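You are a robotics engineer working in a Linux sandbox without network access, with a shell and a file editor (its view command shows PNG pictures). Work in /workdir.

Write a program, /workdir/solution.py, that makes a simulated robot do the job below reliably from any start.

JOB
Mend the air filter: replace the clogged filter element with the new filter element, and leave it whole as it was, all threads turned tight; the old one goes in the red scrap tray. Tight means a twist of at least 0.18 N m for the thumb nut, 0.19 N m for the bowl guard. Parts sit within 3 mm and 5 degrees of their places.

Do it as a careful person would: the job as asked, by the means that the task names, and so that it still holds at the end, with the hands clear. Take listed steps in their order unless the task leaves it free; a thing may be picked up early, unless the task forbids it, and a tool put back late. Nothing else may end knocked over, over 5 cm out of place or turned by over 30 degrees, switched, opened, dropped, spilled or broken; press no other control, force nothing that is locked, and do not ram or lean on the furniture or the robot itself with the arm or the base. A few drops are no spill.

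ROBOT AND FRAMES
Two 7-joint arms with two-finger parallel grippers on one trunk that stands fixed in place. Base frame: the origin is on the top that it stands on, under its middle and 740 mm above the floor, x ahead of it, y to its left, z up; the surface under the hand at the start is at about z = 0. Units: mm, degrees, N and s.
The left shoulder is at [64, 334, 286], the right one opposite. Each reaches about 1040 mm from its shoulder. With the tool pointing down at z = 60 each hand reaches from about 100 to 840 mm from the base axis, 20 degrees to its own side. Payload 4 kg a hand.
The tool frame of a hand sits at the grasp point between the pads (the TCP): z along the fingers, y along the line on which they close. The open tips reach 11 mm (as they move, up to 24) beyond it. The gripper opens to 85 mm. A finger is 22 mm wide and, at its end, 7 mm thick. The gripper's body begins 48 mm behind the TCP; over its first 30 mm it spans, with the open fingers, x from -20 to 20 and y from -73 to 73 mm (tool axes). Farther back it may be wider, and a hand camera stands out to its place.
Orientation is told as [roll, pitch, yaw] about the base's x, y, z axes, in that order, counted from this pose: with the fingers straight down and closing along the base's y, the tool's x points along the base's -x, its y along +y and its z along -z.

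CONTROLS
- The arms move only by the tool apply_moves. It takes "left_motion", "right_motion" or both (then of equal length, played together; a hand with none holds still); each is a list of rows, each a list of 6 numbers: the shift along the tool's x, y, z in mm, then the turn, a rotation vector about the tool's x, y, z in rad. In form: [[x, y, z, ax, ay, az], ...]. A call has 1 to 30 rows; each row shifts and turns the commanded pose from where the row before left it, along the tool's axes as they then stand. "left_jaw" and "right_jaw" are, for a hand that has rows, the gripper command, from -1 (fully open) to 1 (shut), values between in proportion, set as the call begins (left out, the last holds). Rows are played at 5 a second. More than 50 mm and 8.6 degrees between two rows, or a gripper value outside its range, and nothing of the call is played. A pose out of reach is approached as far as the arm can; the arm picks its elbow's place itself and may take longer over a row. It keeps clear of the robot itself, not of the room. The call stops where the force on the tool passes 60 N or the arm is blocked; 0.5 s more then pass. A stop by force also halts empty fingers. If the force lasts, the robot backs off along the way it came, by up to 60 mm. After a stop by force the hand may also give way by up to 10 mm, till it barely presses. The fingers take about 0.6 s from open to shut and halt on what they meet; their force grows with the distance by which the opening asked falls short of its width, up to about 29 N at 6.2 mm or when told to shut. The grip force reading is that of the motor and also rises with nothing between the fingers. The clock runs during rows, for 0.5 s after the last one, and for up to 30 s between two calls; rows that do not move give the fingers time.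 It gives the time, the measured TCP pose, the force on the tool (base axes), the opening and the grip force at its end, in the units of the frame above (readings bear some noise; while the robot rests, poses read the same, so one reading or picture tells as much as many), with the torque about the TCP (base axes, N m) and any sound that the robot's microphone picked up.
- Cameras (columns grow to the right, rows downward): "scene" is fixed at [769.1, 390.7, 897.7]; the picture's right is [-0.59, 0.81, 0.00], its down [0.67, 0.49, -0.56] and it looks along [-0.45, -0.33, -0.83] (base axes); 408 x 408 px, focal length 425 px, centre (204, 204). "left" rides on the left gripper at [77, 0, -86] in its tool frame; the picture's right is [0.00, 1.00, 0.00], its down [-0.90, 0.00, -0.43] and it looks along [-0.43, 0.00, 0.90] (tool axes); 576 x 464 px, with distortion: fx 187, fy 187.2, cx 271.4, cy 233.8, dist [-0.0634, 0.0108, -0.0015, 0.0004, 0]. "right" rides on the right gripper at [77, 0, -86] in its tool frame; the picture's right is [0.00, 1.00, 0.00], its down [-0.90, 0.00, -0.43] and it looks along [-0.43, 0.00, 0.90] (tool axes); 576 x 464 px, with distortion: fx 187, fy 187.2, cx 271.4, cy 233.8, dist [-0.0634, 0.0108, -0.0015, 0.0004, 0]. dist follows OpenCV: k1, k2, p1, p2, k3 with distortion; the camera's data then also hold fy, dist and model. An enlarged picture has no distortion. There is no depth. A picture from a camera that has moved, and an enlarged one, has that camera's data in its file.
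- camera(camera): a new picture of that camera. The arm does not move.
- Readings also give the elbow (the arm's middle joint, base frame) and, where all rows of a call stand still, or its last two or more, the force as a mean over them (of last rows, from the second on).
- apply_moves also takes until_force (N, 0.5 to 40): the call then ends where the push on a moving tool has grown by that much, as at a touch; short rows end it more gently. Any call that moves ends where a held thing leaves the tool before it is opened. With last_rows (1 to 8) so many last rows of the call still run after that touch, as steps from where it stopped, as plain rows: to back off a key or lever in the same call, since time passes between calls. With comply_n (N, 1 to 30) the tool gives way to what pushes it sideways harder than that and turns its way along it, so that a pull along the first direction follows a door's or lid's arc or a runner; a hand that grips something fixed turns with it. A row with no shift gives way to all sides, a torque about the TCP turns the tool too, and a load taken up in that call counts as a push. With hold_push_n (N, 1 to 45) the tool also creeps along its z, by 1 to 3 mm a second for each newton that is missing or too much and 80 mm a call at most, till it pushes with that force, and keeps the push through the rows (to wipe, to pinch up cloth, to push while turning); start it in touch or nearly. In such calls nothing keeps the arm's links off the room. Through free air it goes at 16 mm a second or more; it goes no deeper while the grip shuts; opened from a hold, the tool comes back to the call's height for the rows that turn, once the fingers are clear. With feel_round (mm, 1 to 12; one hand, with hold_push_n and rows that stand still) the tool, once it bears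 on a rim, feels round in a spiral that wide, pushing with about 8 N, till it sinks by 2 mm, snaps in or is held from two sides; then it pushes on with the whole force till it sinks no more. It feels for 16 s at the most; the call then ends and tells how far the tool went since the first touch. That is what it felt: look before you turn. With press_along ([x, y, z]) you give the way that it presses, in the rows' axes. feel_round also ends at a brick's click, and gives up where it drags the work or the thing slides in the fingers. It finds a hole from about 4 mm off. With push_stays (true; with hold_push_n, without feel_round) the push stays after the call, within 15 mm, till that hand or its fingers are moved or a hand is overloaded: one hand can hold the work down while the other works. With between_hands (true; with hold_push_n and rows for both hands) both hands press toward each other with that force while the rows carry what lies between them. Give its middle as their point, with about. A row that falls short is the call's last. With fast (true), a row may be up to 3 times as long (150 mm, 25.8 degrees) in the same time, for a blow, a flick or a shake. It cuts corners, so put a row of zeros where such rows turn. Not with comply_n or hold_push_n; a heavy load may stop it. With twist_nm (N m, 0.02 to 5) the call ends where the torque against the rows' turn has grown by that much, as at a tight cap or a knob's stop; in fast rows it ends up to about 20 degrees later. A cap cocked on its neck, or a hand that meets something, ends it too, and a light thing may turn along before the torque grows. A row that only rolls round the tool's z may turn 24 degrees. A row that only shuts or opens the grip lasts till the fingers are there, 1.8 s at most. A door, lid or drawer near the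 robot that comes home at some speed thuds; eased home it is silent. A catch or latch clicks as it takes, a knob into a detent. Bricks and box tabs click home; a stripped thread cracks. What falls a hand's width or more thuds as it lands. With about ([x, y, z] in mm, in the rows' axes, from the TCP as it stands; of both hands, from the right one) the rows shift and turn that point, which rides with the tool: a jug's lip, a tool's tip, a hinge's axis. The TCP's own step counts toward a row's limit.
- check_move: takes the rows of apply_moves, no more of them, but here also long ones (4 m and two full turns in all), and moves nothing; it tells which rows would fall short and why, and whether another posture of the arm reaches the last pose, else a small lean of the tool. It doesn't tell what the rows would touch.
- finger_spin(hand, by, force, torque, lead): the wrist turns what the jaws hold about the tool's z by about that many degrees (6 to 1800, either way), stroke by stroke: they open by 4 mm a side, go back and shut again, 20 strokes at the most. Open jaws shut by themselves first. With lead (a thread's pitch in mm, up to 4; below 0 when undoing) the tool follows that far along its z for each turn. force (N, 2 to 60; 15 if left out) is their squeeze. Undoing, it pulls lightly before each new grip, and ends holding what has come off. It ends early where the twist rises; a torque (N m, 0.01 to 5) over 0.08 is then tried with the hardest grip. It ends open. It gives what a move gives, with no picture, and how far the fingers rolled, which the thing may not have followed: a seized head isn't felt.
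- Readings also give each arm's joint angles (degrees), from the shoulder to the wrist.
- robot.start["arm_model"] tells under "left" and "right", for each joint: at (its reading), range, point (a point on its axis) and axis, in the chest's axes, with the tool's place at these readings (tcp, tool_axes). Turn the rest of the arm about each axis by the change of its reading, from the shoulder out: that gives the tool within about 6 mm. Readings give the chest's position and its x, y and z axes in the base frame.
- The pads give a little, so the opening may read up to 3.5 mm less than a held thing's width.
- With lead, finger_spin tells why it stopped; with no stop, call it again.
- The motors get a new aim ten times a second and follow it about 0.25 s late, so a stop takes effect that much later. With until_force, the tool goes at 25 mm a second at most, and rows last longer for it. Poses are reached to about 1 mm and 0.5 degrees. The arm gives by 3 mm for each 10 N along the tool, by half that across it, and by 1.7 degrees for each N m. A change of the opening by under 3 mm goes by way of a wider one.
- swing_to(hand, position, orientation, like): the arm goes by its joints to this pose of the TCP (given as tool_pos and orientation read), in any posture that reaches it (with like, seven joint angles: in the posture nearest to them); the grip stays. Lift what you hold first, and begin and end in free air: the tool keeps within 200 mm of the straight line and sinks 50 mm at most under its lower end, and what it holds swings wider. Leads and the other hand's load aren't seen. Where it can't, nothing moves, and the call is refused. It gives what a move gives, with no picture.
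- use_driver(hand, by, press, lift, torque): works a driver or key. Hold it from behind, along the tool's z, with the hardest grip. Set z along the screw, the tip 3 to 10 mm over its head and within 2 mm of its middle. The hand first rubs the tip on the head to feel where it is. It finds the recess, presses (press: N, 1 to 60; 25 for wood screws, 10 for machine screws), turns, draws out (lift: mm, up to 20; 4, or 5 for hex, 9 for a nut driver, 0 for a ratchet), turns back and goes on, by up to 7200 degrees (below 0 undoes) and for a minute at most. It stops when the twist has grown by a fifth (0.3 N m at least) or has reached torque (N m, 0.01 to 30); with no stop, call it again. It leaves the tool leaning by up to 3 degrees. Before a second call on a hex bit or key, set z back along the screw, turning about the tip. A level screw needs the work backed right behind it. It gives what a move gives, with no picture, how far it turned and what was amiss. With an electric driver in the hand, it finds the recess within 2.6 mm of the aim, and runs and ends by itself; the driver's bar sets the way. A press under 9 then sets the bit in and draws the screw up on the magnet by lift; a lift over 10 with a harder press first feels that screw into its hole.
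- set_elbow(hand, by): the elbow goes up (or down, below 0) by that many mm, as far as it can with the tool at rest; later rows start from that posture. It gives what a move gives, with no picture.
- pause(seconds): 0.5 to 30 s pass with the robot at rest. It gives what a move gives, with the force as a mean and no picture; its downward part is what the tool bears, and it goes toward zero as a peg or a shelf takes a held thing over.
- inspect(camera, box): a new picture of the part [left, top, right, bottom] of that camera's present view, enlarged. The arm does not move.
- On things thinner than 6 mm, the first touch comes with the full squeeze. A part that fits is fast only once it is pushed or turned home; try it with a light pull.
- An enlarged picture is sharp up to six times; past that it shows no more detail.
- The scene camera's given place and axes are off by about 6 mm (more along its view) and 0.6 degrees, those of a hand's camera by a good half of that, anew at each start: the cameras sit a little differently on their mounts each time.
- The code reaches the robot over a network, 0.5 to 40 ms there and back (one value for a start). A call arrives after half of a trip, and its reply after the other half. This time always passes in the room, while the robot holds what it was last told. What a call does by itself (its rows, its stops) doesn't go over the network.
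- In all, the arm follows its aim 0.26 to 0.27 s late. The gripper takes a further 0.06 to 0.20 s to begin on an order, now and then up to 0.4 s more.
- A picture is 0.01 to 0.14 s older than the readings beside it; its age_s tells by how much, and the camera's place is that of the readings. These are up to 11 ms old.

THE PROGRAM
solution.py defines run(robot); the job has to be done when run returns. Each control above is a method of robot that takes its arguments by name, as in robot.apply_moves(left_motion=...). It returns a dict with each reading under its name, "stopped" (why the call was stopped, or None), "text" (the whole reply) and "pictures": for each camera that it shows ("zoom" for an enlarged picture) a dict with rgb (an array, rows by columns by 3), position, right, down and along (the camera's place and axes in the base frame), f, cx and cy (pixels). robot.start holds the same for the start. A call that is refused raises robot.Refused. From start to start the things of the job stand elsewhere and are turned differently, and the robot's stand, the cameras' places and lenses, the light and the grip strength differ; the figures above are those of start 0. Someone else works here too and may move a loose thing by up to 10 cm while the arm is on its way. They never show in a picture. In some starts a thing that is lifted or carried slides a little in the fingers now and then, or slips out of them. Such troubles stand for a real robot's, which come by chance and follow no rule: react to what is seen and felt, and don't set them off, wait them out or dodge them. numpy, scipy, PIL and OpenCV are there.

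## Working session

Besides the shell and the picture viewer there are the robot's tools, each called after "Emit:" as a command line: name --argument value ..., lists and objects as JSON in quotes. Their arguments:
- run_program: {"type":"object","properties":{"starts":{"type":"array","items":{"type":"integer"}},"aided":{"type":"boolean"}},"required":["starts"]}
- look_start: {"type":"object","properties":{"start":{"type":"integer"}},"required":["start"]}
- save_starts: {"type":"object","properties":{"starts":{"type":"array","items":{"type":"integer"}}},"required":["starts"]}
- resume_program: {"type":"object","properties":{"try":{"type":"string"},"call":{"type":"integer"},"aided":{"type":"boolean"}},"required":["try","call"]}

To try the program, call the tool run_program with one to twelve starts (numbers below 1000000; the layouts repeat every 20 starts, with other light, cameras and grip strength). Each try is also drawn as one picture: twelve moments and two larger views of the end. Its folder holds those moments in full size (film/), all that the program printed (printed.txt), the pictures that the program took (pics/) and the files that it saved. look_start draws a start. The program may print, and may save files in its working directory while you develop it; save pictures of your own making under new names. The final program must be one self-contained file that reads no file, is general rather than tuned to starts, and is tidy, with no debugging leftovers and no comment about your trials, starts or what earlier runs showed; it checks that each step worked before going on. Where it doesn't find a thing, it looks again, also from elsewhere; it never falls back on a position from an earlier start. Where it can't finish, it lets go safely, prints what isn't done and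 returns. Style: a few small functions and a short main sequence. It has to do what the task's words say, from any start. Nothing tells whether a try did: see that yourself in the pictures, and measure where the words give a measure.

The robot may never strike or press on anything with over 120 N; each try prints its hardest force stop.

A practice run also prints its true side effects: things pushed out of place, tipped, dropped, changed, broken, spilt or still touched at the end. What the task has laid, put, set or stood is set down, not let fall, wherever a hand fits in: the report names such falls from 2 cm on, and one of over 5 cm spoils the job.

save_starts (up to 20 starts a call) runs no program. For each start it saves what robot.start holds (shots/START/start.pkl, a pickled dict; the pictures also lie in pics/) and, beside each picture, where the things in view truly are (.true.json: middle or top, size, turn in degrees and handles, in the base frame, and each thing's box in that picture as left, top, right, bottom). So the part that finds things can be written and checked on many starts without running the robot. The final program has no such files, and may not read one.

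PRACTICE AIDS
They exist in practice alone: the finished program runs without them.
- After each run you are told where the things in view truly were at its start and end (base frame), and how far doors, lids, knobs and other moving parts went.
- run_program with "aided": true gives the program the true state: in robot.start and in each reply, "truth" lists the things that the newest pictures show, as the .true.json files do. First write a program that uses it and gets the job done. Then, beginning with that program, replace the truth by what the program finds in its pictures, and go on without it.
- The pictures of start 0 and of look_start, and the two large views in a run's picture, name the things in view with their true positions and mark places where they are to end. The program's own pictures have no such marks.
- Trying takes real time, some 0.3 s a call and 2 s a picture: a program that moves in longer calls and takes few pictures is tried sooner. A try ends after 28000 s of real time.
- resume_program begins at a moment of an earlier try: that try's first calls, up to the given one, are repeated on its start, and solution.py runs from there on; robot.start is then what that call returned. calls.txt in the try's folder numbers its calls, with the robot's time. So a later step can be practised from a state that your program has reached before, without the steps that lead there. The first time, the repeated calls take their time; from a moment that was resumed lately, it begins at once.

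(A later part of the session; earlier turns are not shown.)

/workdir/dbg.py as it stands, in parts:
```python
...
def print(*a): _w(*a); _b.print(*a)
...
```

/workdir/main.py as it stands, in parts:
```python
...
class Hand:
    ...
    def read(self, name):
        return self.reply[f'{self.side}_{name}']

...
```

View /workdir/start0/pics/000_left.png

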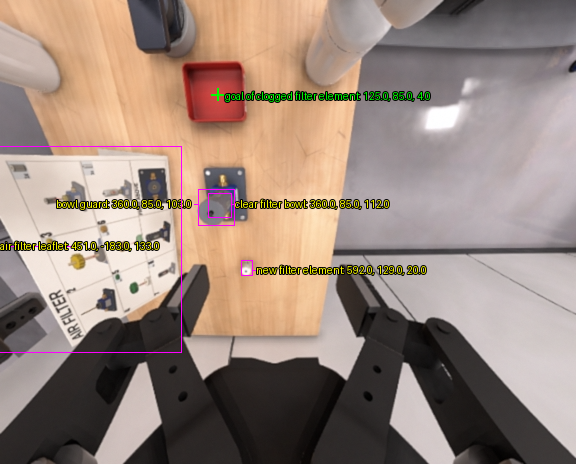

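Emit:
run_program --starts '[25,26,27,30,31,34,37,38,39,41,53,55]'

```text
start 25: the program ran to its end; ended at 647 s after 355 calls; force stops 0; side effects: none; picture: runs/019_start25/film.png
truly, at the start (base frame, mm): swirl ring middle [390.0, -85.0, 71.0], turned 0.0 degrees; new filter element middle [272.0, -11.0, 20.0], turned -74.0 degrees; clear filter bowl middle [390.0, -85.0, 112.0], turned 0.0 degrees; bowl guard middle [390.0, -85.0, 103.0], turned 0.0 degrees; clogged filter element middle [390.0, -85.0, 96.0], turned 0.0 degrees; scrap top [625.0, -85.0, 4.0], turned 0.0 degrees; air filter leaflet middle [506.0, 203.0, 133.0], turned 10.0 degrees; red scrap tray middle [625.0, -85.0, 18.0], turned 0.0 degrees
truly, at the end (base frame, mm): swirl ring middle [390.0, -86.0, 71.0], turned 0.0 degrees; new filter element middle [389.0, -85.0, 96.0], turned -75.0 degrees; clear filter bowl middle [389.0, -86.0, 112.0], turned 93.0 degrees; bowl guard middle [390.0, -85.0, 103.0], turned -149.0 degrees; clogged filter element middle [627.0, -84.0, 24.0], turned 26.0 degrees; scrap top [625.0, -85.0, 4.0], turned 0.0 degrees; red scrap tray middle [625.0, -85.0, 18.0], turned 0.0 degrees; air filter leaflet middle [506.0, 203.0, 133.0], turned 10.0 degrees
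The filter is mended.

start 26: the program ran to its end; ended at 632 s after 348 calls; force stops 0; side effects: none; picture: runs/019_start26/film.png
truly, at the start (base frame, mm): swirl ring middle [410.0, 85.0, 71.0], turned 180.0 degrees; new filter element middle [630.0, 171.0, 20.0], turned -171.0 degrees; clear filter bowl middle [410.0, 85.0, 112.0], turned 180.0 degrees; bowl guard middle [410.0, 85.0, 103.0], turned 180.0 degrees; scrap top [175.0, 85.0, 4.0], turned 180.0 degrees; air filter leaflet middle [436.0, -215.0, 133.0], turned 164.0 degrees; red scrap tray middle [175.0, 85.0, 18.0], turned 180.0 degrees
truly, at the end (base frame, mm): swirl ring middle [410.0, 85.0, 71.0], turned 180.0 degrees; new filter element middle [410.0, 86.0, 96.0], turned -171.0 degrees; clear filter bowl middle [410.0, 85.0, 112.0], turned 158.0 degrees; thumb nut middle [410.0, 85.0, 135.0], turned -178.0 degrees; bowl guard middle [410.0, 85.0, 103.0], turned -113.0 degrees; clogged filter element middle [176.0, 86.0, 24.0], turned 104.0 degrees; scrap top [175.0, 85.0, 4.0], turned 180.0 degrees; air filter leaflet middle [436.0, -215.0, 133.0], turned 164.0 degrees; red scrap tray middle [175.0, 85.0, 18.0], turned 180.0 degrees
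Trouble: the new element is no longer where it was.
The filter is mended.

start 27: the program ran to its end; ended at 653 s after 354 calls; force stops 0; side effects: none; picture: runs/019_start27/film.png
truly, at the start (base frame, mm): swirl ring middle [410.0, 85.0, 71.0], turned 180.0 degrees; new filter element middle [502.0, -1.0, 20.0], turned -58.0 degrees; clear filter bowl middle [410.0, 85.0, 112.0], turned 180.0 degrees; bowl guard middle [410.0, 85.0, 103.0], turned 180.0 degrees; clogged filter element middle [410.0, 85.0, 96.0], turned 180.0 degrees; scrap top [175.0, 85.0, 4.0], turned 180.0 degrees; air filter leaflet middle [427.0, -215.0, 133.0], turned 171.0 degrees; red scrap tray middle [175.0, 85.0, 18.0], turned 180.0 degrees
truly, at the end (base frame, mm): swirl ring middle [411.0, 85.0, 71.0], turned 180.0 degrees; new filter element middle [409.0, 85.0, 96.0], turned -58.0 degrees; baffle disc middle [410.0, 85.0, 122.0], turned 116.0 degrees; clear filter bowl middle [410.0, 85.0, 112.0], turned 153.0 degrees; thumb nut middle [410.0, 85.0, 135.0], turned -126.0 degrees; bowl guard middle [410.0, 85.0, 103.0], turned -124.0 degrees; clogged filter element middle [175.0, 85.0, 24.0], turned 114.0 degrees; scrap top [175.0, 85.0, 4.0], turned 180.0 degrees; air filter leaflet middle [427.0, -215.0, 133.0], turned 171.0 degrees; red scrap tray middle [175.0, 85.0, 18.0], turned 180.0 degrees
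The filter is mended.

start 30: the program ran to its end; ended at 752 s after 388 calls; force stops 0; side effects: none; picture: runs/019_start30/film.png
truly, at the start (base frame, mm): swirl ring middle [390.0, -85.0, 71.0], turned 0.0 degrees; new filter element middle [247.0, -148.0, 20.0], turned -114.0 degrees; clear filter bowl middle [390.0, -85.0, 112.0], turned 0.0 degrees; bowl guard middle [390.0, -85.0, 103.0], turned 0.0 degrees; clogged filter element middle [390.0, -85.0, 96.0], turned 0.0 degrees; scrap top [625.0, -85.0, 4.0], turned 0.0 degrees; air filter leaflet middle [473.0, 140.0, 133.0], turned 8.0 degrees
truly, at the end (base frame, mm): swirl ring middle [390.0, -85.0, 71.0], turned 0.0 degrees; new filter element middle [390.0, -85.0, 96.0], turned -114.0 degrees; clear filter bowl middle [390.0, -85.0, 112.0], turned 87.0 degrees; bowl guard middle [390.0, -85.0, 103.0], turned -155.0 degrees; clogged filter element middle [618.0, -88.0, 24.0], turned -127.0 degrees; scrap top [625.0, -85.0, 4.0], turned 0.0 degrees; air filter leaflet middle [473.0, 140.0, 133.0], turned 8.0 degrees; red scrap tray middle [625.0, -85.0, 18.0], turned 0.0 degrees
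Trouble: a pose is out of reach.
Trouble: a pose is out of reach.
The filter is mended.

start 31: the program ran to its end; ended at 646 s after 354 calls; force stops 0; side effects: none; picture: runs/019_start31/film.png
truly, at the start (base frame, mm): new filter element middle [248.0, -207.0, 20.0], turned -176.0 degrees; clear filter bowl middle [390.0, -85.0, 112.0], turned 0.0 degrees; bowl guard middle [390.0, -85.0, 103.0], turned 0.0 degrees; clogged filter element middle [390.0, -85.0, 96.0], turned 0.0 degrees; scrap top [625.0, -85.0, 4.0], turned 0.0 degrees; air filter leaflet middle [462.0, 174.0, 133.0], turned 12.0 degrees
truly, at the end (base frame, mm): swirl ring middle [390.0, -85.0, 71.0], turned 0.0 degrees; new filter element middle [390.0, -85.0, 96.0], turned -94.0 degrees; baffle disc middle [390.0, -85.0, 122.0], turned -143.0 degrees; clear filter bowl middle [390.0, -85.0, 112.0], turned -13.0 degrees; thumb nut middle [390.0, -85.0, 135.0], turned 75.0 degrees; bowl guard middle [390.0, -85.0, 103.0], turned -146.0 degrees; clogged filter element middle [626.0, -85.0, 24.0], turned 8.0 degrees; scrap top [625.0, -85.0, 4.0], turned 0.0 degrees; air filter leaflet middle [462.0, 174.0, 133.0], turned 12.0 degrees; red scrap tray middle [625.0, -85.0, 18.0], turned 0.0 degrees
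The filter is mended.

start 34: the program ran to its end; ended at 658 s after 355 calls; force stops 0; side effects: none; picture: runs/019_start34/film.png
truly, at the start (base frame, mm): swirl ring middle [390.0, -85.0, 71.0], turned 0.0 degrees; new filter element middle [192.0, -73.0, 20.0], turned -35.0 degrees; clear filter bowl middle [390.0, -85.0, 112.0], turned 0.0 degrees; bowl guard middle [390.0, -85.0, 103.0], turned 0.0 degrees; clogged filter element middle [390.0, -85.0, 96.0], turned 0.0 degrees; scrap top [625.0, -85.0, 4.0], turned 0.0 degrees; air filter leaflet middle [431.0, 148.0, 133.0], turned -17.0 degrees
truly, at the end (base frame, mm): swirl ring middle [390.0, -85.0, 71.0], turned 1.0 degrees; new filter element middle [390.0, -86.0, 96.0], turned -33.0 degrees; clear filter bowl middle [390.0, -84.0, 112.0], turned 12.0 degrees; bowl guard middle [390.0, -85.0, 103.0], turned -120.0 degrees; clogged filter element middle [626.0, -83.0, 24.0], turned 67.0 degrees; scrap top [625.0, -85.0, 4.0], turned 0.0 degrees; air filter leaflet middle [431.0, 148.0, 133.0], turned -17.0 degrees; red scrap tray middle [625.0, -85.0, 18.0], turned 0.0 degrees
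The filter is mended.

start 37: the program ran to its end; ended at 663 s after 365 calls; force stops 0; side effects: none; picture: runs/019_start37/film.png
truly, at the start (base frame, mm): swirl ring middle [390.0, -85.0, 71.0], turned 0.0 degrees; new filter element middle [312.0, 10.0, 20.0], turned 176.0 degrees; clear filter bowl middle [390.0, -85.0, 112.0], turned 0.0 degrees; bowl guard middle [390.0, -85.0, 103.0], turned 0.0 degrees; clogged filter element middle [390.0, -85.0, 96.0], turned 0.0 degrees; scrap top [625.0, -85.0, 4.0], turned 0.0 degrees; air filter leaflet middle [527.0, 242.0, 133.0], turned 7.0 degrees; red scrap tray middle [625.0, -85.0, 18.0], turned 0.0 degrees
truly, at the end (base frame, mm): new filter element middle [390.0, -85.0, 96.0], turned 175.0 degrees; baffle disc middle [390.0, -86.0, 122.0], turned 132.0 degrees; clear filter bowl middle [390.0, -85.0, 112.0], turned -145.0 degrees; thumb nut middle [390.0, -85.0, 135.0], turned 71.0 degrees; bowl guard middle [390.0, -85.0, 103.0], turned 18.0 degrees; clogged filter element middle [625.0, -84.0, 24.0], turned 97.0 degrees; scrap top [625.0, -85.0, 4.0], turned 0.0 degrees; red scrap tray middle [625.0, -85.0, 18.0], turned 0.0 degrees; air filter leaflet middle [527.0, 242.0, 133.0], turned 7.0 degrees
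The filter is mended.

start 38: the program ran to its end; ended at 653 s after 358 calls; force stops 0; side effects: none; picture: runs/019_start38/film.png
truly, at the start (base frame, mm): new filter element middle [173.0, -121.0, 20.0], turned 160.0 degrees; clear filter bowl middle [390.0, -85.0, 112.0], turned 0.0 degrees; bowl guard middle [390.0, -85.0, 103.0], turned 0.0 degrees; clogged filter element middle [390.0, -85.0, 96.0], turned 0.0 degrees; scrap top [625.0, -85.0, 4.0], turned 0.0 degrees; air filter leaflet middle [444.0, 156.0, 133.0], turned -8.0 degrees
truly, at the end (base frame, mm): swirl ring middle [390.0, -85.0, 71.0], turned 0.0 degrees; new filter element middle [390.0, -86.0, 96.0], turned 160.0 degrees; clear filter bowl middle [391.0, -85.0, 112.0], turned 44.0 degrees; thumb nut middle [390.0, -85.0, 135.0], turned -75.0 degrees; bowl guard middle [390.0, -85.0, 103.0], turned 162.0 degrees; clogged filter element middle [627.0, -84.0, 24.0], turned 97.0 degrees; scrap top [625.0, -85.0, 4.0], turned 0.0 degrees; air filter leaflet middle [444.0, 156.0, 133.0], turned -8.0 degrees; red scrap tray middle [625.0, -85.0, 18.0], turned 0.0 degrees
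The filter is mended.

start 39: the program ran to its end; ended at 345 s after 190 calls; force stops 0; side effects: none; picture: runs/019_start39/film.png
truly, at the start (base frame, mm): new filter element middle [178.0, -152.0, 20.0], turned 22.0 degrees; clear filter bowl middle [390.0, -85.0, 112.0], turned 0.0 degrees; bowl guard middle [390.0, -85.0, 103.0], turned 0.0 degrees; clogged filter element middle [390.0, -85.0, 96.0], turned 0.0 degrees; scrap top [625.0, -85.0, 4.0], turned 0.0 degrees; air filter leaflet middle [403.0, 174.0, 133.0], turned 10.0 degrees
truly, at the end (base frame, mm): swirl ring middle [390.0, -85.0, 71.0], turned 0.0 degrees; new filter element middle [178.0, -152.0, 20.0], turned 22.0 degrees; baffle disc middle [391.0, -324.0, 6.0], turned 78.0 degrees; clear filter bowl middle [450.0, -225.0, 52.0], turned 29.0 degrees; thumb nut middle [590.0, -236.0, 7.0], turned -135.0 degrees; bowl guard middle [321.0, -225.0, 52.0], turned 169.0 degrees; clogged filter element middle [625.0, -84.0, 24.0], turned 19.0 degrees; scrap top [625.0, -85.0, 4.0], turned 0.0 degrees; air filter leaflet middle [403.0, 174.0, 133.0], turned 10.0 degrees
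Trouble: a pose is out of reach.
Trouble: a pose is out of reach.
Trouble: a pose is out of reach.
Trouble: a pose is out of reach.
Trouble: a pose is out of reach.
Trouble: a pose is out of reach.
Stopped, as a pose is out of reach. Not done: fit the new element, fit the baffle disc, fit the thumb nut, fit the bowl, fit the bowl guard.

start 41: the program ran to its end; ended at 300 s after 162 calls; force stops 0; side effects: none; picture: runs/019_start41/film.png
truly, at the start (base frame, mm): swirl ring middle [410.0, 85.0, 71.0], turned 180.0 degrees; new filter element middle [514.0, 148.0, 20.0], turned -135.0 degrees; clear filter bowl middle [410.0, 85.0, 112.0], turned 180.0 degrees; bowl guard middle [410.0, 85.0, 103.0], turned 180.0 degrees; clogged filter element middle [410.0, 85.0, 96.0], turned 180.0 degrees; scrap top [175.0, 85.0, 4.0], turned 180.0 degrees; air filter leaflet middle [459.0, -184.0, 133.0], turned 172.0 degrees
truly, at the end (base frame, mm): swirl ring middle [410.0, 85.0, 71.0], turned -180.0 degrees; new filter element middle [514.0, 148.0, 20.0], turned -135.0 degrees; baffle disc middle [410.0, 85.0, 122.0], turned -180.0 degrees; clear filter bowl middle [300.0, 217.0, 52.0], turned 168.0 degrees; thumb nut middle [644.0, 130.0, 7.0], turned -109.0 degrees; bowl guard middle [431.0, 246.0, 52.0], turned -103.0 degrees; clogged filter element middle [410.0, 85.0, 96.0], turned -180.0 degrees; scrap top [175.0, 85.0, 4.0], turned 180.0 degrees; air filter leaflet middle [459.0, -184.0, 133.0], turned 172.0 degrees; red scrap tray middle [175.0, 85.0, 18.0], turned 180.0 degrees
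Trouble: the thumb nut slipped out of the fingers.
Trouble: the thumb nut is no longer where it was.
Trouble: the thumb nut is no longer where it was.
Trouble: the thumb nut is no longer where it was.
Trouble: the thumb nut is no longer where it was.
Trouble: the thumb nut is no longer where it was.
Stopped, as the thumb nut is no longer where it was. Not done: take off the thumb nut, take off the baffle disc, take off the clogged element, fit the new element, fit the baffle disc, fit the thumb nut, fit the bowl, fit the bowl guard.

start 53: the program ran to its end; ended at 559 s after 275 calls; force stops 0; side effects: none; picture: runs/019_start53/film.png
truly, at the start (base frame, mm): swirl ring middle [460.0, 85.0, 71.0], turned 180.0 degrees; new filter element middle [742.0, 31.0, 20.0], turned -35.0 degrees; clear filter bowl middle [460.0, 85.0, 112.0], turned 180.0 degrees; bowl guard middle [460.0, 85.0, 103.0], turned 180.0 degrees; clogged filter element middle [460.0, 85.0, 96.0], turned 180.0 degrees; scrap top [225.0, 85.0, 4.0], turned 180.0 degrees; air filter leaflet middle [383.0, -103.0, 133.0], turned 178.0 degrees; red scrap tray middle [225.0, 85.0, 18.0], turned 180.0 degrees
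truly, at the end (base frame, mm): swirl ring middle [460.0, 85.0, 71.0], turned -180.0 degrees; new filter element middle [742.0, 31.0, 20.0], turned -35.0 degrees; baffle disc middle [650.0, 266.0, 6.0], turned -111.0 degrees; clear filter bowl middle [520.0, 225.0, 52.0], turned 136.0 degrees; thumb nut middle [621.0, 114.0, 7.0], turned -92.0 degrees; bowl guard middle [379.0, 223.0, 52.0], turned -84.0 degrees; clogged filter element middle [452.0, 323.0, 20.0], turned -11.0 degrees; scrap top [225.0, 85.0, 4.0], turned 180.0 degrees; red scrap tray middle [225.0, 85.0, 18.0], turned 180.0 degrees; air filter leaflet middle [383.0, -103.0, 133.0], turned 178.0 degrees
Trouble: a pose is out of reach.
Trouble: a pose is out of reach.
Trouble: a pose is out of reach.
Trouble: a pose is out of reach.
Trouble: a pose is out of reach.
Trouble: a pose is out of reach.
Stopped, as a pose is out of reach. Not done: take off the clogged element, fit the new element, fit the baffle disc, fit the thumb nut, fit the bowl, fit the bowl guard.

start 55: the program ran to its end; ended at 656 s after 336 calls; force stops 0; side effects: none; picture: runs/019_start55/film.png
truly, at the start (base frame, mm): swirl ring middle [410.0, 85.0, 71.0], turned 180.0 degrees; new filter element middle [368.0, 230.0, 20.0], turned 76.0 degrees; clear filter bowl middle [410.0, 85.0, 112.0], turned 180.0 degrees; bowl guard middle [410.0, 85.0, 103.0], turned 180.0 degrees; clogged filter element middle [410.0, 85.0, 96.0], turned 180.0 degrees; scrap top [175.0, 85.0, 4.0], turned 180.0 degrees; air filter leaflet middle [339.0, -220.0, 133.0], turned 178.0 degrees
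truly, at the end (base frame, mm): swirl ring middle [410.0, 85.0, 71.0], turned 180.0 degrees; new filter element middle [410.0, 86.0, 96.0], turned 75.0 degrees; baffle disc middle [411.0, 85.0, 122.0], turned -8.0 degrees; clear filter bowl middle [410.0, 84.0, 112.0], turned -178.0 degrees; thumb nut middle [410.0, 85.0, 135.0], turned -98.0 degrees; bowl guard middle [410.0, 85.0, 103.0], turned -168.0 degrees; clogged filter element middle [175.0, 86.0, 24.0], turned -129.0 degrees; scrap top [175.0, 85.0, 4.0], turned 180.0 degrees; air filter leaflet middle [339.0, -220.0, 133.0], turned 178.0 degrees; red scrap tray middle [175.0, 85.0, 18.0], turned 180.0 degrees
The filter is mended.
```

```bash
cd /workdir; ls runs/019_start39; for s in 30 39 53; do echo == $s; grep -B3 -E "^(Trouble|Could|Stopped)" runs/019_start$s/log.txt | grep -v '^--' | cut -c1-200 | head -10; done; echo == 41;  grep -B8 -A22 "slipped" runs/019_start41/log.txt | cut -c1-220
```

```text
calls.txt
film
film.png
log.txt
pics
printed.txt
solution.py
== 30
148 camera take_off/scrap/look real 616
   > find_tray [] [624.99993896 -85.        ]
149 318.8 scrap/set_down/travel/glide 3 [614.4, -92.7, 214.8] e [-10.6, -7.7, -0.2] [0.0, 0.1, -156.6] j7 -32.6 F [0.9, -0.4, 0.5] M 0.01 el 452.6 gf 39.0 op 30.0  
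Trouble: a pose is out of reach.
169 camera take_off/scrap/look real 693
   > find_tray [] [623.99993896 -85.        ]
170 354.8 scrap/set_down/travel/glide 3 [612.1, -91.7, 216.0] e [-11.9, -6.7, 1.0] [0.2, 0.2, -156.5] j7 -32.9 F [-0.3, -0.7, 0.3] M 0.03 el 457.2 gf 38.7 op 28.9  
Trouble: a pose is out of reach.
== 39
153 inspect put_on/pick_up/zoom real 573
   > sight ['new element'] [0.88, [178.51, -151.69]]
154 302.6 put_on/pick_up/feel_to 10 [179.6, -150.4, 64.4] e [1.1, 1.3, 23.4] [0.0, -0.3, -126.0] j7 -90.7 F [-0.2, -0.3, 0.0] M -0.01 el 520.0 gf 0.0 op 55.5  
Trouble: a pose is out of reach.
160 inspect put_on/pick_up/zoom real 596
   > sight ['new element'] [0.89, [178.54, -151.46]]
161 310.8 put_on/pick_up/feel_to 10 [179.8, -150.0, 64.5] e [1.3, 1.5, 23.5] [0.1, 0.0, -118.6] j7 -84.1 F [0.2, 0.1, -0.6] M 0.0 el 516.3 gf 0.1 op 55.5  
Trouble: a pose is out of reach.
167 inspect put_on/pick_up/zoom real 618
   > sight ['new element'] [0.9, [178.58, -151.25]]
== 53
   > find_tray [] [225.99996948  82.99998474]
151 327.1 scrap/set_down/travel/glide 3 [225.9, 83.8, 214.7] e [-0.1, 0.8, -0.3] [0.0, 0.0, 122.2] j7 -56.7 F [-0.1, 0.1, -0.2] M -0.07 el 581.6 gf 37.0 op 29.4  
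152 328.6 scrap/set_down/travel/glide 5 [225.9, 83.6, 149.5] e [-0.1, 0.6, 80.5] [0.0, 0.1, 122.2] j7 -53.0 F [0.2, 0.0, -0.1] M -0.03 el 613.5 gf 36.7 op 29.4  
Trouble: a pose is out of reach.
   > find_tray [] [225.99996948  82.99998474]
174 367.6 scrap/set_down/travel/glide 3 [224.6, 83.1, 214.8] e [-1.4, 0.1, -0.2] [-0.1, -0.2, 122.2] j7 -28.3 F [-0.7, 0.1, -0.3] M 0.0 el 678.5 gf 36.8 op 29.6  
175 369.4 scrap/set_down/travel/glide 5 [226.2, 84.5, 146.7] e [0.2, 1.5, 77.7] [0.0, 0.3, 122.2] j7 -55.1 F [0.0, 0.0, 0.0] M -0.01 el 603.4 gf 36.5 op 29.6  
Trouble: a pose is out of reach.
   > find_tray [] [224.99996948  83.99998474]
197 409.7 scrap/set_down/travel/glide 3 [224.8, 82.8, 213.9] e [-0.2, -1.2, -1.1] [-0.2, 0.1, 122.1] j7 -31.8 F [0.6, 0.0, 0.5] M 0.01 el 672.4 gf 35.6 op 28.8  
== 41
110 225.1 unscrew/stroke/regrip/grasp 1 [409.8, 84.7, 161.9] e [0.2, -0.3, 1.2] [-0.2, 0.2, 38.0] j7 62.1 F [1.37, -0.66, 0.02] M 0.01 el 576.0 gf 32.9 op 26.2  
111 227.7 pull_off/unscrew/stroke/roll 8 [410.2, 84.7, 162.3] e [0.6, -0.3, 1.3] [0.1, -0.2, -159.2] j7 -21.6 F [0.1, 2.3, 0.4] M 0.0 el 626.2 gf 33.1 op 26.2  
112 228.8 pull_off/unscrew/is_fast/feel_to 3 [408.8, 84.0, 174.8] e [-0.8, -1.0, 1.8] [0.1, -0.1, -159.3] j7 -22.9 F [-0.5, -0.2, -1.0] M -0.05 el 631.1 gf 32.7 op 26.2  
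113 230.8 take_off/pull_off/feel_to 7 [409.7, 84.3, 203.4] e [0.1, -0.9, 1.4] [0.1, -0.1, -159.2] j7 -25.2 F [0.3, -0.5, -0.5] M 0.01 el 642.3 gf 32.5 op 26.2  
114 234.1 take_off/park/travel/glide 14 [410.3, 185.2, 202.5] e [0.7, 0.0, 0.5] [-0.1, -0.1, -90.1] j7 -69.1 F [-0.1, 0.1, -0.2] M 0.02 el 620.7 gf 33.0 op 26.2  
115 camera take_off/park/look real 419
116 236.3 park/set_down/travel/glide 8 [630.1, 136.8, 203.2] e [0.5, 1.6, 1.2] [-0.1, -0.1, -124.3] j7 -49.4 F [0.4, 0.2, 0.3] M -0.01 el 534.6 gf 33.2 op 26.2  
117 238.5 park/set_down/travel/glide 6 [629.1, 134.0, 50.1] e [-0.5, -1.2, -1.9] [0.0, -0.1, -124.2] j7 -43.7 F [0.0, -0.1, -0.1] M -0.01 el 473.6 gf 23.2 op 0.2 the held thing left the tool; the commanded pose is now th
Trouble: the thumb nut slipped out of the fingers.
118 240.0 recover/rise_to/glide 5 [628.8, 131.0, 201.1] e [-0.3, -3.0, 1.1] [0.0, 0.0, -124.2] j7 -50.1 F [0.4, 0.9, -0.5] M 0.0 el 531.2 gf 24.4 op 0.2  
119 246.6 take_off/pull_off/travel/glide 30 [459.4, 96.6, 200.6] e [-0.6, 0.3, -0.2] [0.1, 0.0, 69.0] j7 92.0 F [-0.3, 0.7, 0.2] M -0.03 el 656.0 gf 0.1 op 45.7  
120 249.9 take_off/pull_off/travel/glide 14 [409.3, 85.3, 201.2] e [-0.3, 0.1, 0.2] [0.1, 0.1, 19.4] j7 130.9 F [-0.4, 0.2, -0.4] M 0.0 el 673.9 gf 0.1 op 45.7  
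121 252.2 take_off/pull_off/feel_to 9 [409.0, 86.5, 161.8] e [-0.6, 1.3, -0.2] [0.1, 0.1, 19.5] j7 131.4 F [0.9, 0.7, 0.4] M -0.01 el 666.7 gf 0.0 op 45.7  
122 252.9 take_off/pull_off/settle/glide 1 [408.9, 84.9, 161.4] e [-1.1, 0.6, -0.0] [0.1, 0.1, 19.5] j7 131.3 F [0.5, -0.7, -0.2] M 0.02 el 666.7 gf 0.1 op 45.7  
123 253.7 take_off/pull_off/settle/glide 1 [409.6, 86.0, 161.4] e [-0.7, 1.4, 0.2] [0.1, 0.1, 19.5] j7 131.5 F [-0.3, -1.3, -0.2] M 0.04 el 663.0 gf 0.1 op 45.7  
124 254.4 take_off/pull_off/settle/glide 1 [409.5, 84.4, 161.3] e [-0.6, 0.1, 0.4] [0.1, 0.1, 18.9] j7 131.7 F [-0.5, -0.6, 0.6] M -0.02 el 663.9 gf 0.2 op 45.7  
125 255.3 take_off/pull_off/settle/glide 1 [409.9, 84.5, 160.9] e [-0.2, -0.4, 0.1] [0.1, 0.1, 19.0] j7 131.7 F [0.7, 0.1, -0.5] M 0.01 el 665.3 gf 0.0 op 45.7  
126 256.0 take_off/pull_off/settle/glide 1 [410.0, 85.7, 161.1] e [0.2, 0.4, 0.2] [0.1, 0.1, 19.0] j7 131.9 F [0.0, 0.0, -0.1] M -0.01 el 666.2 gf 0.1 op 45.7  
127 256.8 take_off/pull_off/settle/glide 1 [409.7, 85.0, 159.9] e [0.1, -0.0, -1.0] [0.0, 0.1, 19.5] j7 131.3 F [0.3, 0.3, 0.4] M -0.01 el 664.1 gf 0.0 op 45.7  
128 257.9 take_off/pull_off/grasp 1 [409.8, 84.8, 159.9] e [0.2, -0.2, -0.8] [-0.1, 0.1, 19.3] j7 131.5 F [0.1, -0.52, 0.27] M -0.11 el 664.4 gf 33.1 op 5.3  
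129 258.8 take_off/pull_off/grasp/release 1 [408.9, 85.4, 159.8] e [-0.7, 0.4, -0.9] [-0.1, 0.0, 19.3] j7 131.6 F [0.29, -0.42, -0.16] M -0.01 el 666.5 gf 0.1 op 42.0  
130 259.8 look_down/travel/rise_to/glide 2 [410.3, 85.6, 200.8] e [0.7, 0.6, 0.8] [-0.2, 0.0, 19.3] j7 131.6 F [0.7, 0.3, 0.5] M 0.0 el 675.2 gf 0.1 op 42.0  
131 265.5 find/look_down/travel/glide 26 [348.0, 131.0, 300.1] e [1.0, 0.7, 0.1] [-0.1, -0.1, 144.2] j7 6.2 F [0.5, 0.6, 0.1] M 0.0 el 703.5 gf 0.1 op 42.3  
132 inspect take_off/pick_up/find/zoom real 482
   > pick_out ['thumb nut'] [0.4, [458.61, 85.81]]
133 266.8 find/look_down/travel/glide 2 [394.7, 127.2, 298.3] e [1.4, 0.3, -1.7] [-0.1, -0.2, 147.8] j7 10.6 F [0.9, -0.1, -0.1] M 0.01 el 697.6 gf 0.0 op 42.3  
134 inspect take_off/pick_up/find/zoom real 487
   > pick_out ['thumb nut'] [0.42, [455.62, 85.96]]
135 268.9 take_off/pick_up/travel/glide 5 [454.8, 86.6, 200.1] e [-0.8, 0.6, 0.1] [0.0, -0.1, 165.3] j7 0.8 F [0.3, -0.4, 0.0] M 0.0 el 652.5 gf 0.1 op 52.0  
136 270.5 take_off/pick_up/travel/glide 5 [450.2, 78.9, 67.2] e [-5.4, -7.1, 8.2] [1.1, -0.1, 165.3] j7 8.5 F [-6.2, -4.2, 16.0] M -0.07 el 604.3 gf 6.6 op 55.2  
137 inspect take_off/pick_up/zoom real 499
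```

```bash
cd /workdir && sed -n '150,154p' runs/019_start53/calls.txt | cut -c1-600; ls runs/019_start53/pics | head -50; ls runs/019_start53/film; python - <<'EOF'
import pickle,numpy as np
for s in range(20):
    d=pickle.load(open(f'shots/{s}/start.pkl','rb'))
    print(s,d['chest position'],np.round(d['chest axes'],3).tolist()[0], d['left_tool_pos'], d['left_elbow'])
print(d['arm_model'])
EOF
```

```text
150 325.9 s camera
151 327.1 s apply_moves
152 328.6 s apply_moves
153 332.2 s apply_moves
154 338.8 s apply_moves
000_left.json
000_left.png
000_right.json
000_right.png
000_scene.json
000_scene.png
004_zoom.json
004_zoom.png
007_zoom.json
007_zoom.png
010_zoom.json
010_zoom.png
013_zoom.json
013_zoom.png
015_zoom.json
015_zoom.png
054_left.json
054_left.png
076_left.json
076_left.png
149_left.json
149_left.png
169_left.json
169_left.png
185_left.json
185_left.png
191_left.json
191_left.png
199_zoom.json
199_zoom.png
202_zoom.json
202_zoom.png
210_left.json
210_left.png
216_left.json
216_left.png
224_zoom.json
224_zoom.png
227_zoom.json
227_zoom.png
235_left.json
235_left.png
241_left.json
241_left.png
249_zoom.json
249_zoom.png
252_zoom.json
252_zoom.png
259_left.json
259_left.png
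00_0s.png
01_28s.png
02_55s.png
03_84s.png
04_109s.png
05_140s.png
06_182s.png
07_230s.png
08_286s.png
09_380s.png
10_470s.png
11_559s.png
0 [0.0, -0.2, 285.8] [1.0, -0.0, 0.0] [312.2, 210.0, 431.1] [36.5, 357.1, 704.3]
1 [0.1, 0.1, 285.6] [1.0, -0.0, 0.0] [422.1, 343.0, 380.6] [164.4, 521.0, 647.7]
2 [-0.0, 0.1, 285.6] [1.0, -0.0, 0.0] [296.1, 231.7, 445.7] [24.9, 385.6, 702.0]
3 [0.1, -0.0, 285.8] [1.0, 0.0, 0.0] [367.4, 81.0, 404.1] [128.5, 284.4, 697.6]
4 [-0.1, 0.0, 286.0] [1.0, 0.0, 0.0] [454.2, 71.1, 414.1] [205.5, 258.2, 672.6]
5 [-0.1, -0.0, 285.7] [1.0, 0.0, 0.0] [364.8, 92.2, 372.3] [135.3, 306.7, 697.5]
6 [0.1, 0.1, 285.7] [1.0, -0.0, 0.0] [315.3, 205.2, 428.9] [61.2, 384.8, 702.5]
7 [-0.0, 0.0, 285.7] [1.0, -0.0, 0.0] [303.2, 222.8, 430.2] [38.0, 397.3, 700.6]
8 [0.0, -0.0, 285.7] [1.0, 0.0, 0.0] [369.2, 71.8, 348.1] [140.8, 281.6, 696.9]
9 [-0.0, -0.2, 285.7] [1.0, 0.0, 0.0] [359.1, 111.9, 420.9] [112.8, 301.2, 702.7]
10 [-0.1, 0.0, 285.7] [1.0, 0.0, 0.0] [364.0, 94.2, 382.9] [130.0, 304.5, 699.1]
11 [0.0, -0.2, 285.8] [1.0, 0.0, 0.0] [370.7, 63.9, 410.3] [232.8, 343.9, 664.4]
12 [-0.0, -0.0, 285.7] [1.0, 0.0, 0.0] [360.3, 108.3, 389.8] [125.4, 316.8, 704.2]
13 [0.2, 0.1, 285.9] [1.0, -0.0, 0.0] [312.1, 209.8, 408.2] [54.7, 383.9, 704.4]
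14 [0.0, -0.1, 285.9] [1.0, 0.0, 0.0] [356.9, 118.5, 378.9] [119.5, 326.5, 699.7]
15 [-0.0, -0.0, 285.7] [1.0, -0.0, 0.0] [453.6, 354.5, 362.7] [179.6, 509.6, 646.6]
16 [0.3, 0.1, 285.8] [1.0, 0.0, 0.0] [453.7, 73.4, 401.8] [216.0, 273.1, 671.7]
17 [0.2, 0.0, 285.8] [1.0, 0.0, 0.0] [358.7, 113.0, 372.9] [121.6, 318.0, 703.4]
18 [0.0, -0.1, 285.7] [1.0, 0.0, 0.0] [441.7, 127.3, 345.2] [194.3, 316.9, 684.2]
19 [0.2, -0.1, 285.8] [1.0, 0.0, 0.0] [366.9, 82.7, 383.1] [148.2, 310.5, 698.2]
{'left': {'at': [16.63, 12.97, -28.89, 79.44, 6.22, 89.17, 135.01], 'range': [[-175.0, 175.0], [-126.0, 126.0], [-175.0, 175.0], [2.0, 145.0], [-175.0, 175.0], [-117.0, 117.0], [-175.0, 175.0]], 'point': [[60.0, 330.0, -128.3], [61.5, 335.2, 0.0], [108.6, 327.7, 205.0], [149.4, 309.7, 410.7], [292.3, 157.9, 408.4], [367.1, 82.9, 406.9], [367.0, 82.8, 239.4]], 'axis': [[0.0, 0.0, -1.0], [0.2862, 0.9582, 0.0], [0.2151, -0.0642, 0.9745], [0.7016, 0.7043, -0.1084], [0.7072, -0.7068, -0.0146], [0.7069, 0.7073, 0.0], [-0.0001, 0.0001, -1.0]], 'slides': [False, False, False, False, False, False, False], 'tcp': [367.0, 82.8, 97.4], 'tool_axes': [[-1.0, -0.0001, 0.0001], [-0.0001, 1.0, 0.0001], [-0.0001, 0.0001, -1.0]]}, 'right': {'at': [116.09, -29.38, 72.65, 101.0, 27.97, 88.64, 133.45], 'range': [[-175.0, 175.0], [-126.0, 126.0], [-175.0, 175.0], [2.0, 145.0], [-175.0, 175.0], [-117.0, 117.0], [-175.0, 175.0]], 'point': [[60.0, -330.0, -128.3], [64.8, -327.6, 0.0], [115.9, -417.5, 183.4], [157.3, -506.3, 369.7], [296.7, -351.2, 367.9], [369.4, -274.2, 365.5], [369.5, -274.1, 198.1]], 'axis': [[0.0, 0.0, 1.0], [-0.8981, -0.4398, 0.0], [-0.2158, 0.4406, -0.8714], [-0.6336, 0.6158, 0.4683], [-0.6881, -0.7253, 0.0227], [-0.7255, 0.6883, -0.0006], [-0.0011, -0.0003, 1.0]], 'slides': [False, False, False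, False, False, False, False], 'tcp': [369.7, -274.0, 56.0], 'tool_axes': [[-1.0, 0.0007, -0.0011], [0.0007, 1.0, 0.0003], [0.0011, 0.0003, -1.0]]}}
```

View /workdir/runs/019_start53/film.png

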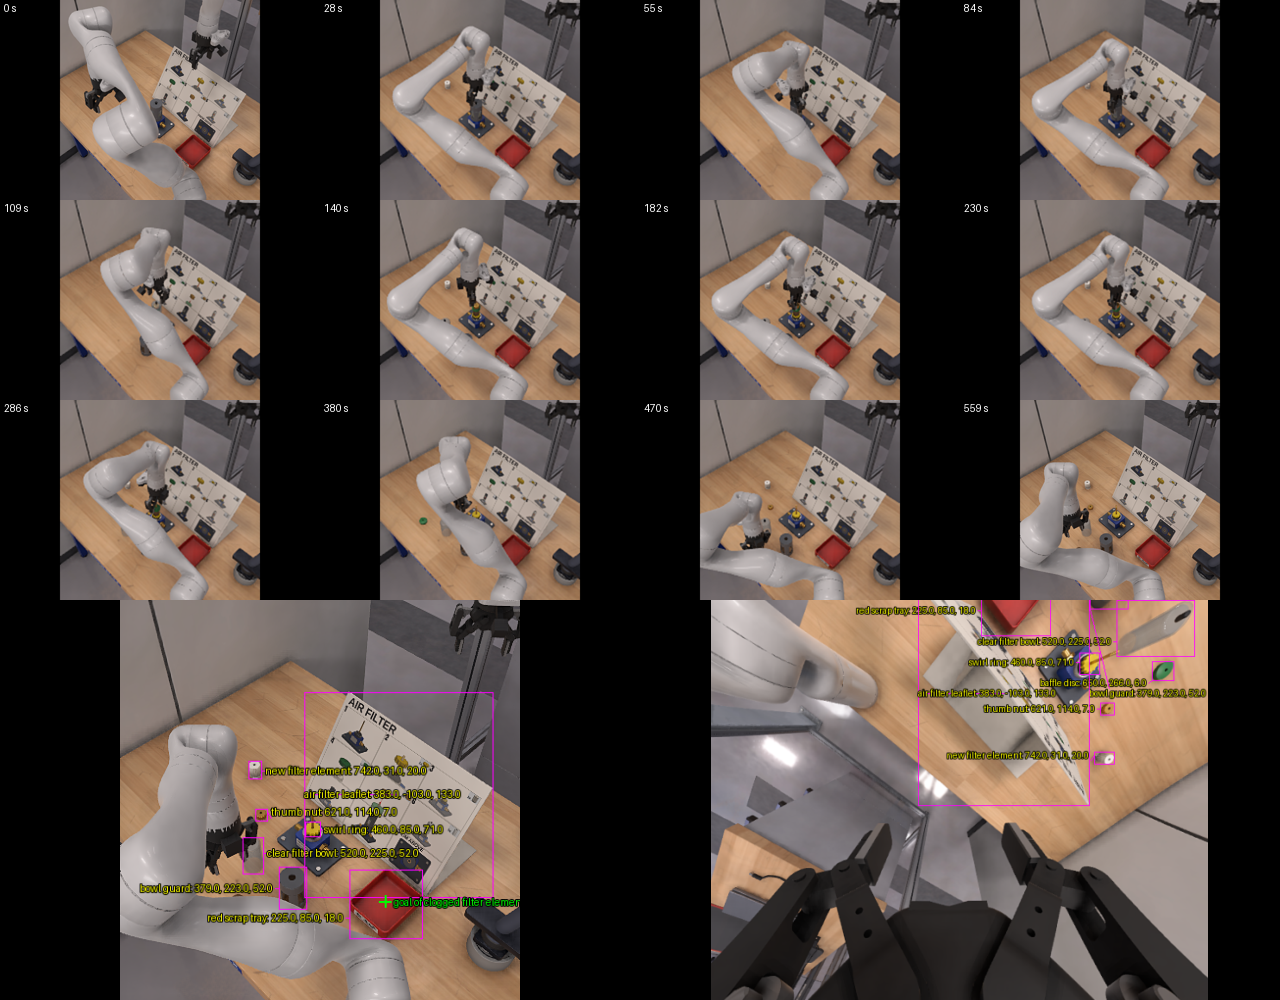

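```bash
cd /workdir && cat > solution.py <<'EOF'
def run(robot):
    s=robot.start
    print(s['left_joint angles'], s['left_tool_pos'], s['left_elbow'], s['right_tool_pos'], s['right_elbow'])
    rows=[[0,0,30,0,0,0]]*5
    r=robot.check_move(left_motion=rows)
    print({k:v for k,v in r.items() if k!='pictures'})
    r=robot.apply_moves(left_motion=rows)
    print(r['text'])
    r=robot.check_move(left_motion=[[0,0,100,0,0,0]])
    print(r['text'])
EOF
```

```text
(no output)
```

Emit:
resume_program --try "019_start53" --call 151

```text
start 53: the program ran to its end; ended at 326 s after 3 calls; force stops 0; side effects: af clogged is still touched; picture: runs/020_start53/film.png
truly, at the start (base frame, mm): swirl ring middle [460.0, 85.0, 71.0], turned 180.0 degrees; new filter element middle [742.0, 31.0, 20.0], turned -35.0 degrees; clear filter bowl middle [460.0, 85.0, 112.0], turned 180.0 degrees; bowl guard middle [460.0, 85.0, 103.0], turned 180.0 degrees; clogged filter element middle [460.0, 85.0, 96.0], turned 180.0 degrees; scrap top [225.0, 85.0, 4.0], turned 180.0 degrees; air filter leaflet middle [383.0, -103.0, 133.0], turned 178.0 degrees; red scrap tray middle [225.0, 85.0, 18.0], turned 180.0 degrees
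truly, at the end (base frame, mm): swirl ring middle [460.0, 85.0, 71.0], turned -180.0 degrees; new filter element middle [742.0, 31.0, 20.0], turned -35.0 degrees; baffle disc middle [650.0, 266.0, 6.0], turned -114.0 degrees; clear filter bowl middle [520.0, 225.0, 52.0], turned 136.0 degrees; thumb nut middle [621.0, 114.0, 7.0], turned -92.0 degrees; bowl guard middle [379.0, 223.0, 52.0], turned -84.0 degrees; clogged filter element middle [227.0, 83.0, 129.0], turned 40.0 degrees; scrap top [225.0, 85.0, 4.0], turned 180.0 degrees; red scrap tray middle [225.0, 85.0, 18.0], turned 180.0 degrees; air filter leaflet middle [383.0, -103.0, 133.0], turned 178.0 degrees
[171.7, -46.3, 74.6, 121.4, 45.3, 78.7, -56.9] [225.4, 84.3, 214.4] [360.2, 362.8, 582.7] [349.4, -301.2, 439.5] [39.5, -335.3, 703.1]
{'stopped': None, 'text': 'left hand would fall short: row 3, 4, 5 (row 3: joint 1 at its end (1 is at the shoulder); short by 22.0 mm and 0.0 degrees; another posture of the arm reaches the last pose)', 'left hand would fall short': 'row 3, 4, 5 (row 3: joint 1 at its end (1 is at the shoulder); short by 22.0 mm and 0.0 degrees; another posture of the arm reaches the last pose)'}
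clock: 325.8
left_tool_pos: [226.8, 83.4, 148.7]
left_orientation: [0.2, 0.5, 122.2]
left_ft_force: [-0.1, -0.7, 0.0]
left_torque: [0.0, -0.02, -0.02]
left_opening: 29.5
left_grip_force: 36.8
left_joint angles: [175.0, -41.9, 91.3, 128.6, 49.7, 61.2, -54.6]
left_elbow: [333.5, 343.0, 603.7]
left hand out of reach, approached as far as the arm can: row 3 (row 3: joint 1 at its end (1 is at the shoulder); short by 20.0 mm and 0.0 degrees)
right_tool_pos: [349.5, -301.1, 439.4]
right_orientation: [-0.2, 0.1, -48.2]
right_ft_force: [-0.6, -0.5, 0.2]
right_torque: [0.01, 0.03, 0.02]
right_opening: 85.0
right_grip_force: 0.0
right_joint angles: [3.0, -2.6, -2.3, 84.8, -0.1, 98.0, 126.5]
right_elbow: [39.5, -335.3, 703.1]
left joints allow a turn about the tool's z of: [230.0, -130.0]
chest position: [-0.0, -0.1, 285.7]
chest axes: [[1.0, 0.0, 0.0], [0.0, 1.0, 0.0], [0.0, 0.0, 1.0]]
left hand would fall short: row 1 (row 1: joint 1 at its end (1 is at the shoulder); short by 98.0 mm and 0.0 degrees; another posture of the arm reaches the last pose)
```

```bash
cd /workdir && cat > solution.py <<'EOF'
import numpy as np
def run(robot):
    for side,sg in (('left',1),('right',-1)):
        def show(tag,r): print(tag,r['clock'],r[side+'_tool_pos'],r[side+'_orientation'],r[side+'_joint angles'],r[side+'_elbow'][2],r['stopped'], [k for k in r if 'reach' in k])
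        def swing(x,y,z,w,lean=0):
            b=np.degrees(np.arctan2(y*sg-sg*334,x-64))
            yaw=(b+180-sg*w+180)%360-180
            try:
                r=robot.swing_to(hand=side,position=[x,sg*y,z],orientation=[0,lean,float(yaw)],like=[float(-sg*b),10,0,100,0,70,w]); show(f'sw {x} {y} {z} {yaw:.1f}',r)
            except robot.Refused as e: print('refused',e)
        show('start',robot.start)
        swing(380,250,400,100)
        swing(380,250,280,-120)
        swing(225,150,280,0)
        r=robot.apply_moves(**{side+'_motion':[[0,0,0,0,0,0]]}); show('zero',r)
        swing(600,250,280,120)
        swing(420,250,200,120)
        r=robot.apply_moves(**{side+'_motion':[[0,0,0,0,0,-0.35]]*12}); show('roll',r)
        r=robot.set_elbow(hand=side,by=300); show('elb',r)
        r=robot.apply_moves(**{side+'_motion':[[0,0,0,0,0,0.35]]*12}); show('roll',r)
        r=robot.set_elbow(hand=side,by=300); show('elb',r)
        swing(380,300,400,0,20)
EOF
python - <<'EOF'
import re,glob,collections
d=collections.defaultdict(list)
for f in glob.glob('runs/019*/log.txt')+glob.glob('runs/018*/printed.txt'):
    L=open(f).read().split('\n')
    for a,l in zip(L,L[1:]):
        m=re.match(r"   > (pick_out|sight) \['(.*)'\] \[([-\d.]+)",l)
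        if m and ('find/zoom' in a or 'pick_up/zoom' in a): d[m[1],m[2]].append(float(m[3]))
for k in sorted(d): print(k,len(d[k]),sorted(d[k])[:14],max(d[k]))
EOF
```

```text
('pick_out', 'baffle disc') 16 [0.91, 0.91, 0.92, 0.92, 0.92, 0.92, 0.92, 0.92, 0.92, 0.92, 0.92, 0.93, 0.93, 0.93] 0.93
('pick_out', 'bowl') 15 [0.74, 0.8, 0.82, 0.84, 0.84, 0.85, 0.85, 0.85, 0.85, 0.85, 0.86, 0.86, 0.87, 0.87] 0.87
('pick_out', 'bowl guard') 18 [0.85, 0.85, 0.86, 0.86, 0.86, 0.86, 0.87, 0.87, 0.87, 0.87, 0.88, 0.88, 0.88, 0.88] 0.91
('pick_out', 'clogged element') 7 [0.86, 0.86, 0.86, 0.87, 0.87, 0.9, 0.92] 0.92
('pick_out', 'new element') 25 [0.84, 0.9, 0.91, 0.91, 0.91, 0.92, 0.93, 0.93, 0.93, 0.94, 0.94, 0.94, 0.94, 0.94] 0.96
('pick_out', 'thumb nut') 26 [0.39, 0.4, 0.41, 0.41, 0.42, 0.43, 0.73, 0.74, 0.79, 0.83, 0.83, 0.84, 0.84, 0.84] 0.89
('sight', 'baffle disc') 16 [0.74, 0.87, 0.88, 0.89, 0.91, 0.91, 0.91, 0.92, 0.92, 0.92, 0.92, 0.92, 0.93, 0.93] 0.93
('sight', 'bowl') 15 [0.66, 0.66, 0.66, 0.67, 0.67, 0.67, 0.67, 0.67, 0.67, 0.67, 0.68, 0.68, 0.68, 0.68] 0.7
('sight', 'bowl guard') 17 [0.11, 0.61, 0.66, 0.72, 0.78, 0.82, 0.82, 0.83, 0.84, 0.85, 0.85, 0.85, 0.85, 0.86] 0.89
('sight', 'clogged element') 7 [0.85, 0.86, 0.89, 0.89, 0.9, 0.9, 0.91] 0.91
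('sight', 'new element') 24 [0.01, 0.79, 0.83, 0.83, 0.85, 0.85, 0.85, 0.86, 0.86, 0.88, 0.88, 0.88, 0.88, 0.89] 0.92
('sight', 'thumb nut') 24 [0.24, 0.25, 0.25, 0.25, 0.26, 0.56, 0.58, 0.66, 0.66, 0.67, 0.68, 0.7, 0.72, 0.72] 0.8
```

Emit:
run_program --starts '[41]'

```text
start 41: the program ran to its end; ended at 100 s after 22 calls; force stops 1, the hardest at 60 N; side effects: none; picture: runs/021_start41/film.png
truly, at the start (base frame, mm): swirl ring middle [410.0, 85.0, 71.0], turned 180.0 degrees; new filter element middle [514.0, 148.0, 20.0], turned -135.0 degrees; clear filter bowl middle [410.0, 85.0, 112.0], turned 180.0 degrees; bowl guard middle [410.0, 85.0, 103.0], turned 180.0 degrees; clogged filter element middle [410.0, 85.0, 96.0], turned 180.0 degrees; scrap top [175.0, 85.0, 4.0], turned 180.0 degrees; air filter leaflet middle [459.0, -184.0, 133.0], turned 172.0 degrees
truly, at the end (base frame, mm): swirl ring middle [410.0, 85.0, 71.0], turned 180.0 degrees; new filter element middle [514.0, 148.0, 20.0], turned -135.0 degrees; clear filter bowl middle [410.0, 85.0, 112.0], turned 180.0 degrees; bowl guard middle [410.0, 85.0, 103.0], turned 180.0 degrees; clogged filter element middle [410.0, 85.0, 96.0], turned 180.0 degrees; scrap top [175.0, 85.0, 4.0], turned 180.0 degrees; air filter leaflet middle [454.0, -281.0, 133.0], turned 14.0 degrees
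31.5 None []
sw 420 250 200 46.7 34.0 [420.0, 250.3, 200.3] [-0.3, 0.0, 46.7] [2.8, 15.9, -11.8, 109.7, 3.8, 54.5, 117.0] 691.6 None []
roll 37.8 [420.0, 249.7, 199.5] [0.0, 0.3, -72.6] [66.9, 54.1, 103.2, 111.4, -51.9, 87.4, -59.4] 526.0 None []
elb 40.6 [420.1, 250.7, 199.7] [-0.1, 0.1, -72.9] [46.1, 18.3, 43.6, 110.9, -14.9, 56.7, -102.8] 683.2 None ['left hand out of reach, approached as far as the arm can']
roll 44.3 [420.3, 250.3, 200.4] [-0.2, 0.3, 46.7] [-38.1, 54.5, -96.2, 108.2, 54.2, 84.0, 62.9] 534.6 None []
elb 48.0 [419.8, 250.3, 200.3] [0.1, -0.1, 46.8] [7.7, 15.7, -6.0, 109.7, 2.1, 54.7, 118.6] 694.3 None ['left hand out of reach, approached as far as the arm can']
sw 380 300 400 173.9 54.5 [379.9, 300.2, 400.0] [-0.2, 20.0, 173.7] [-0.6, -13.5, -3.8, 104.2, -1.9, 69.3, 3.4] 694.4 None []
start 0.0 [457.9, -41.8, 401.9] [0.0, 0.0, 0.0] [31.0, 25.8, -9.0, 56.1, 3.9, 98.4, 141.4] 664.5 None []
sw 380 250 400 -65.1 57.2 [379.8, -250.3, 399.9] [0.1, 0.3, -65.2] [17.2, 1.9, 3.9, 87.5, -0.4, 90.5, 101.5] 706.5 None []
sw 380 250 280 74.9 69.0 [379.9, -249.4, 280.4] [0.0, 0.0, 75.0] [9.5, 5.2, -4.8, 106.3, 0.5, 68.5, -119.4] 703.7 None []
sw 225 150 280 -131.2 75.9 [225.1, -149.9, 279.8] [0.0, 0.0, -131.3] [33.2, -6.5, -12.2, 117.6, -1.5, 68.7, 3.9] 702.1 None []
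zero 76.6 [225.2, -149.9, 279.8] [0.0, 0.0, -131.3] [33.1, -6.4, -12.2, 117.6, -1.5, 68.7, 3.9] 702.1 None []
sw 600 250 280 -51.1 83.6 [600.1, -250.2, 279.7] [0.0, 0.2, -51.1] [17.3, 34.3, 17.6, 64.8, -10.0, 82.4, 127.6] 632.0 None []
sw 420 250 200 -46.7 86.3 [428.4, -249.2, 216.6] [0.3, 0.3, -47.1] [2.3, 15.7, -12.0, 106.5, 3.3, 58.0, 117.3] 690.1 None []
roll 87.9 [416.3, -246.2, 216.8] [-2.3, -0.2, 24.5] [-32.3, 26.8, -65.8, 107.7, 29.8, 64.0, 159.4] 664.4 stopped in row 5 (right hand): the force on the tool passed its limit at 60 N (the readings are from after the stop); the commanded pose is now the measured one []
elb 89.7 [416.8, -245.6, 216.8] [-1.9, -0.4, 24.5] [-16.5, 17.7, -39.5, 108.1, 15.3, 58.5, 174.9] 687.4 None ['right hand out of reach, approached as far as the arm can']
roll 93.6 [418.7, -245.3, 220.5] [0.8, 2.6, 144.6] [72.5, 45.3, 99.3, 110.4, -44.4, 79.5, 3.0] 575.6 None []
elb 96.6 [418.8, -245.2, 220.2] [1.0, 2.4, 144.7] [41.0, 14.2, 32.0, 109.3, -6.0, 57.7, -42.0] 692.1 None ['right hand out of reach, approached as far as the arm can']
sw 380 300 400 -173.9 99.6 [379.9, -299.8, 400.3] [-0.2, 20.2, -174.2] [-0.4, -13.7, -3.5, 104.3, -2.1, 69.2, 3.1] 693.3 None []
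```

View /workdir/runs/019_start41/pics/131_zoom.png

```text
The path /workdir/runs/019_start41/pics/131_zoom.png does not exist. Please provide a valid path.
```

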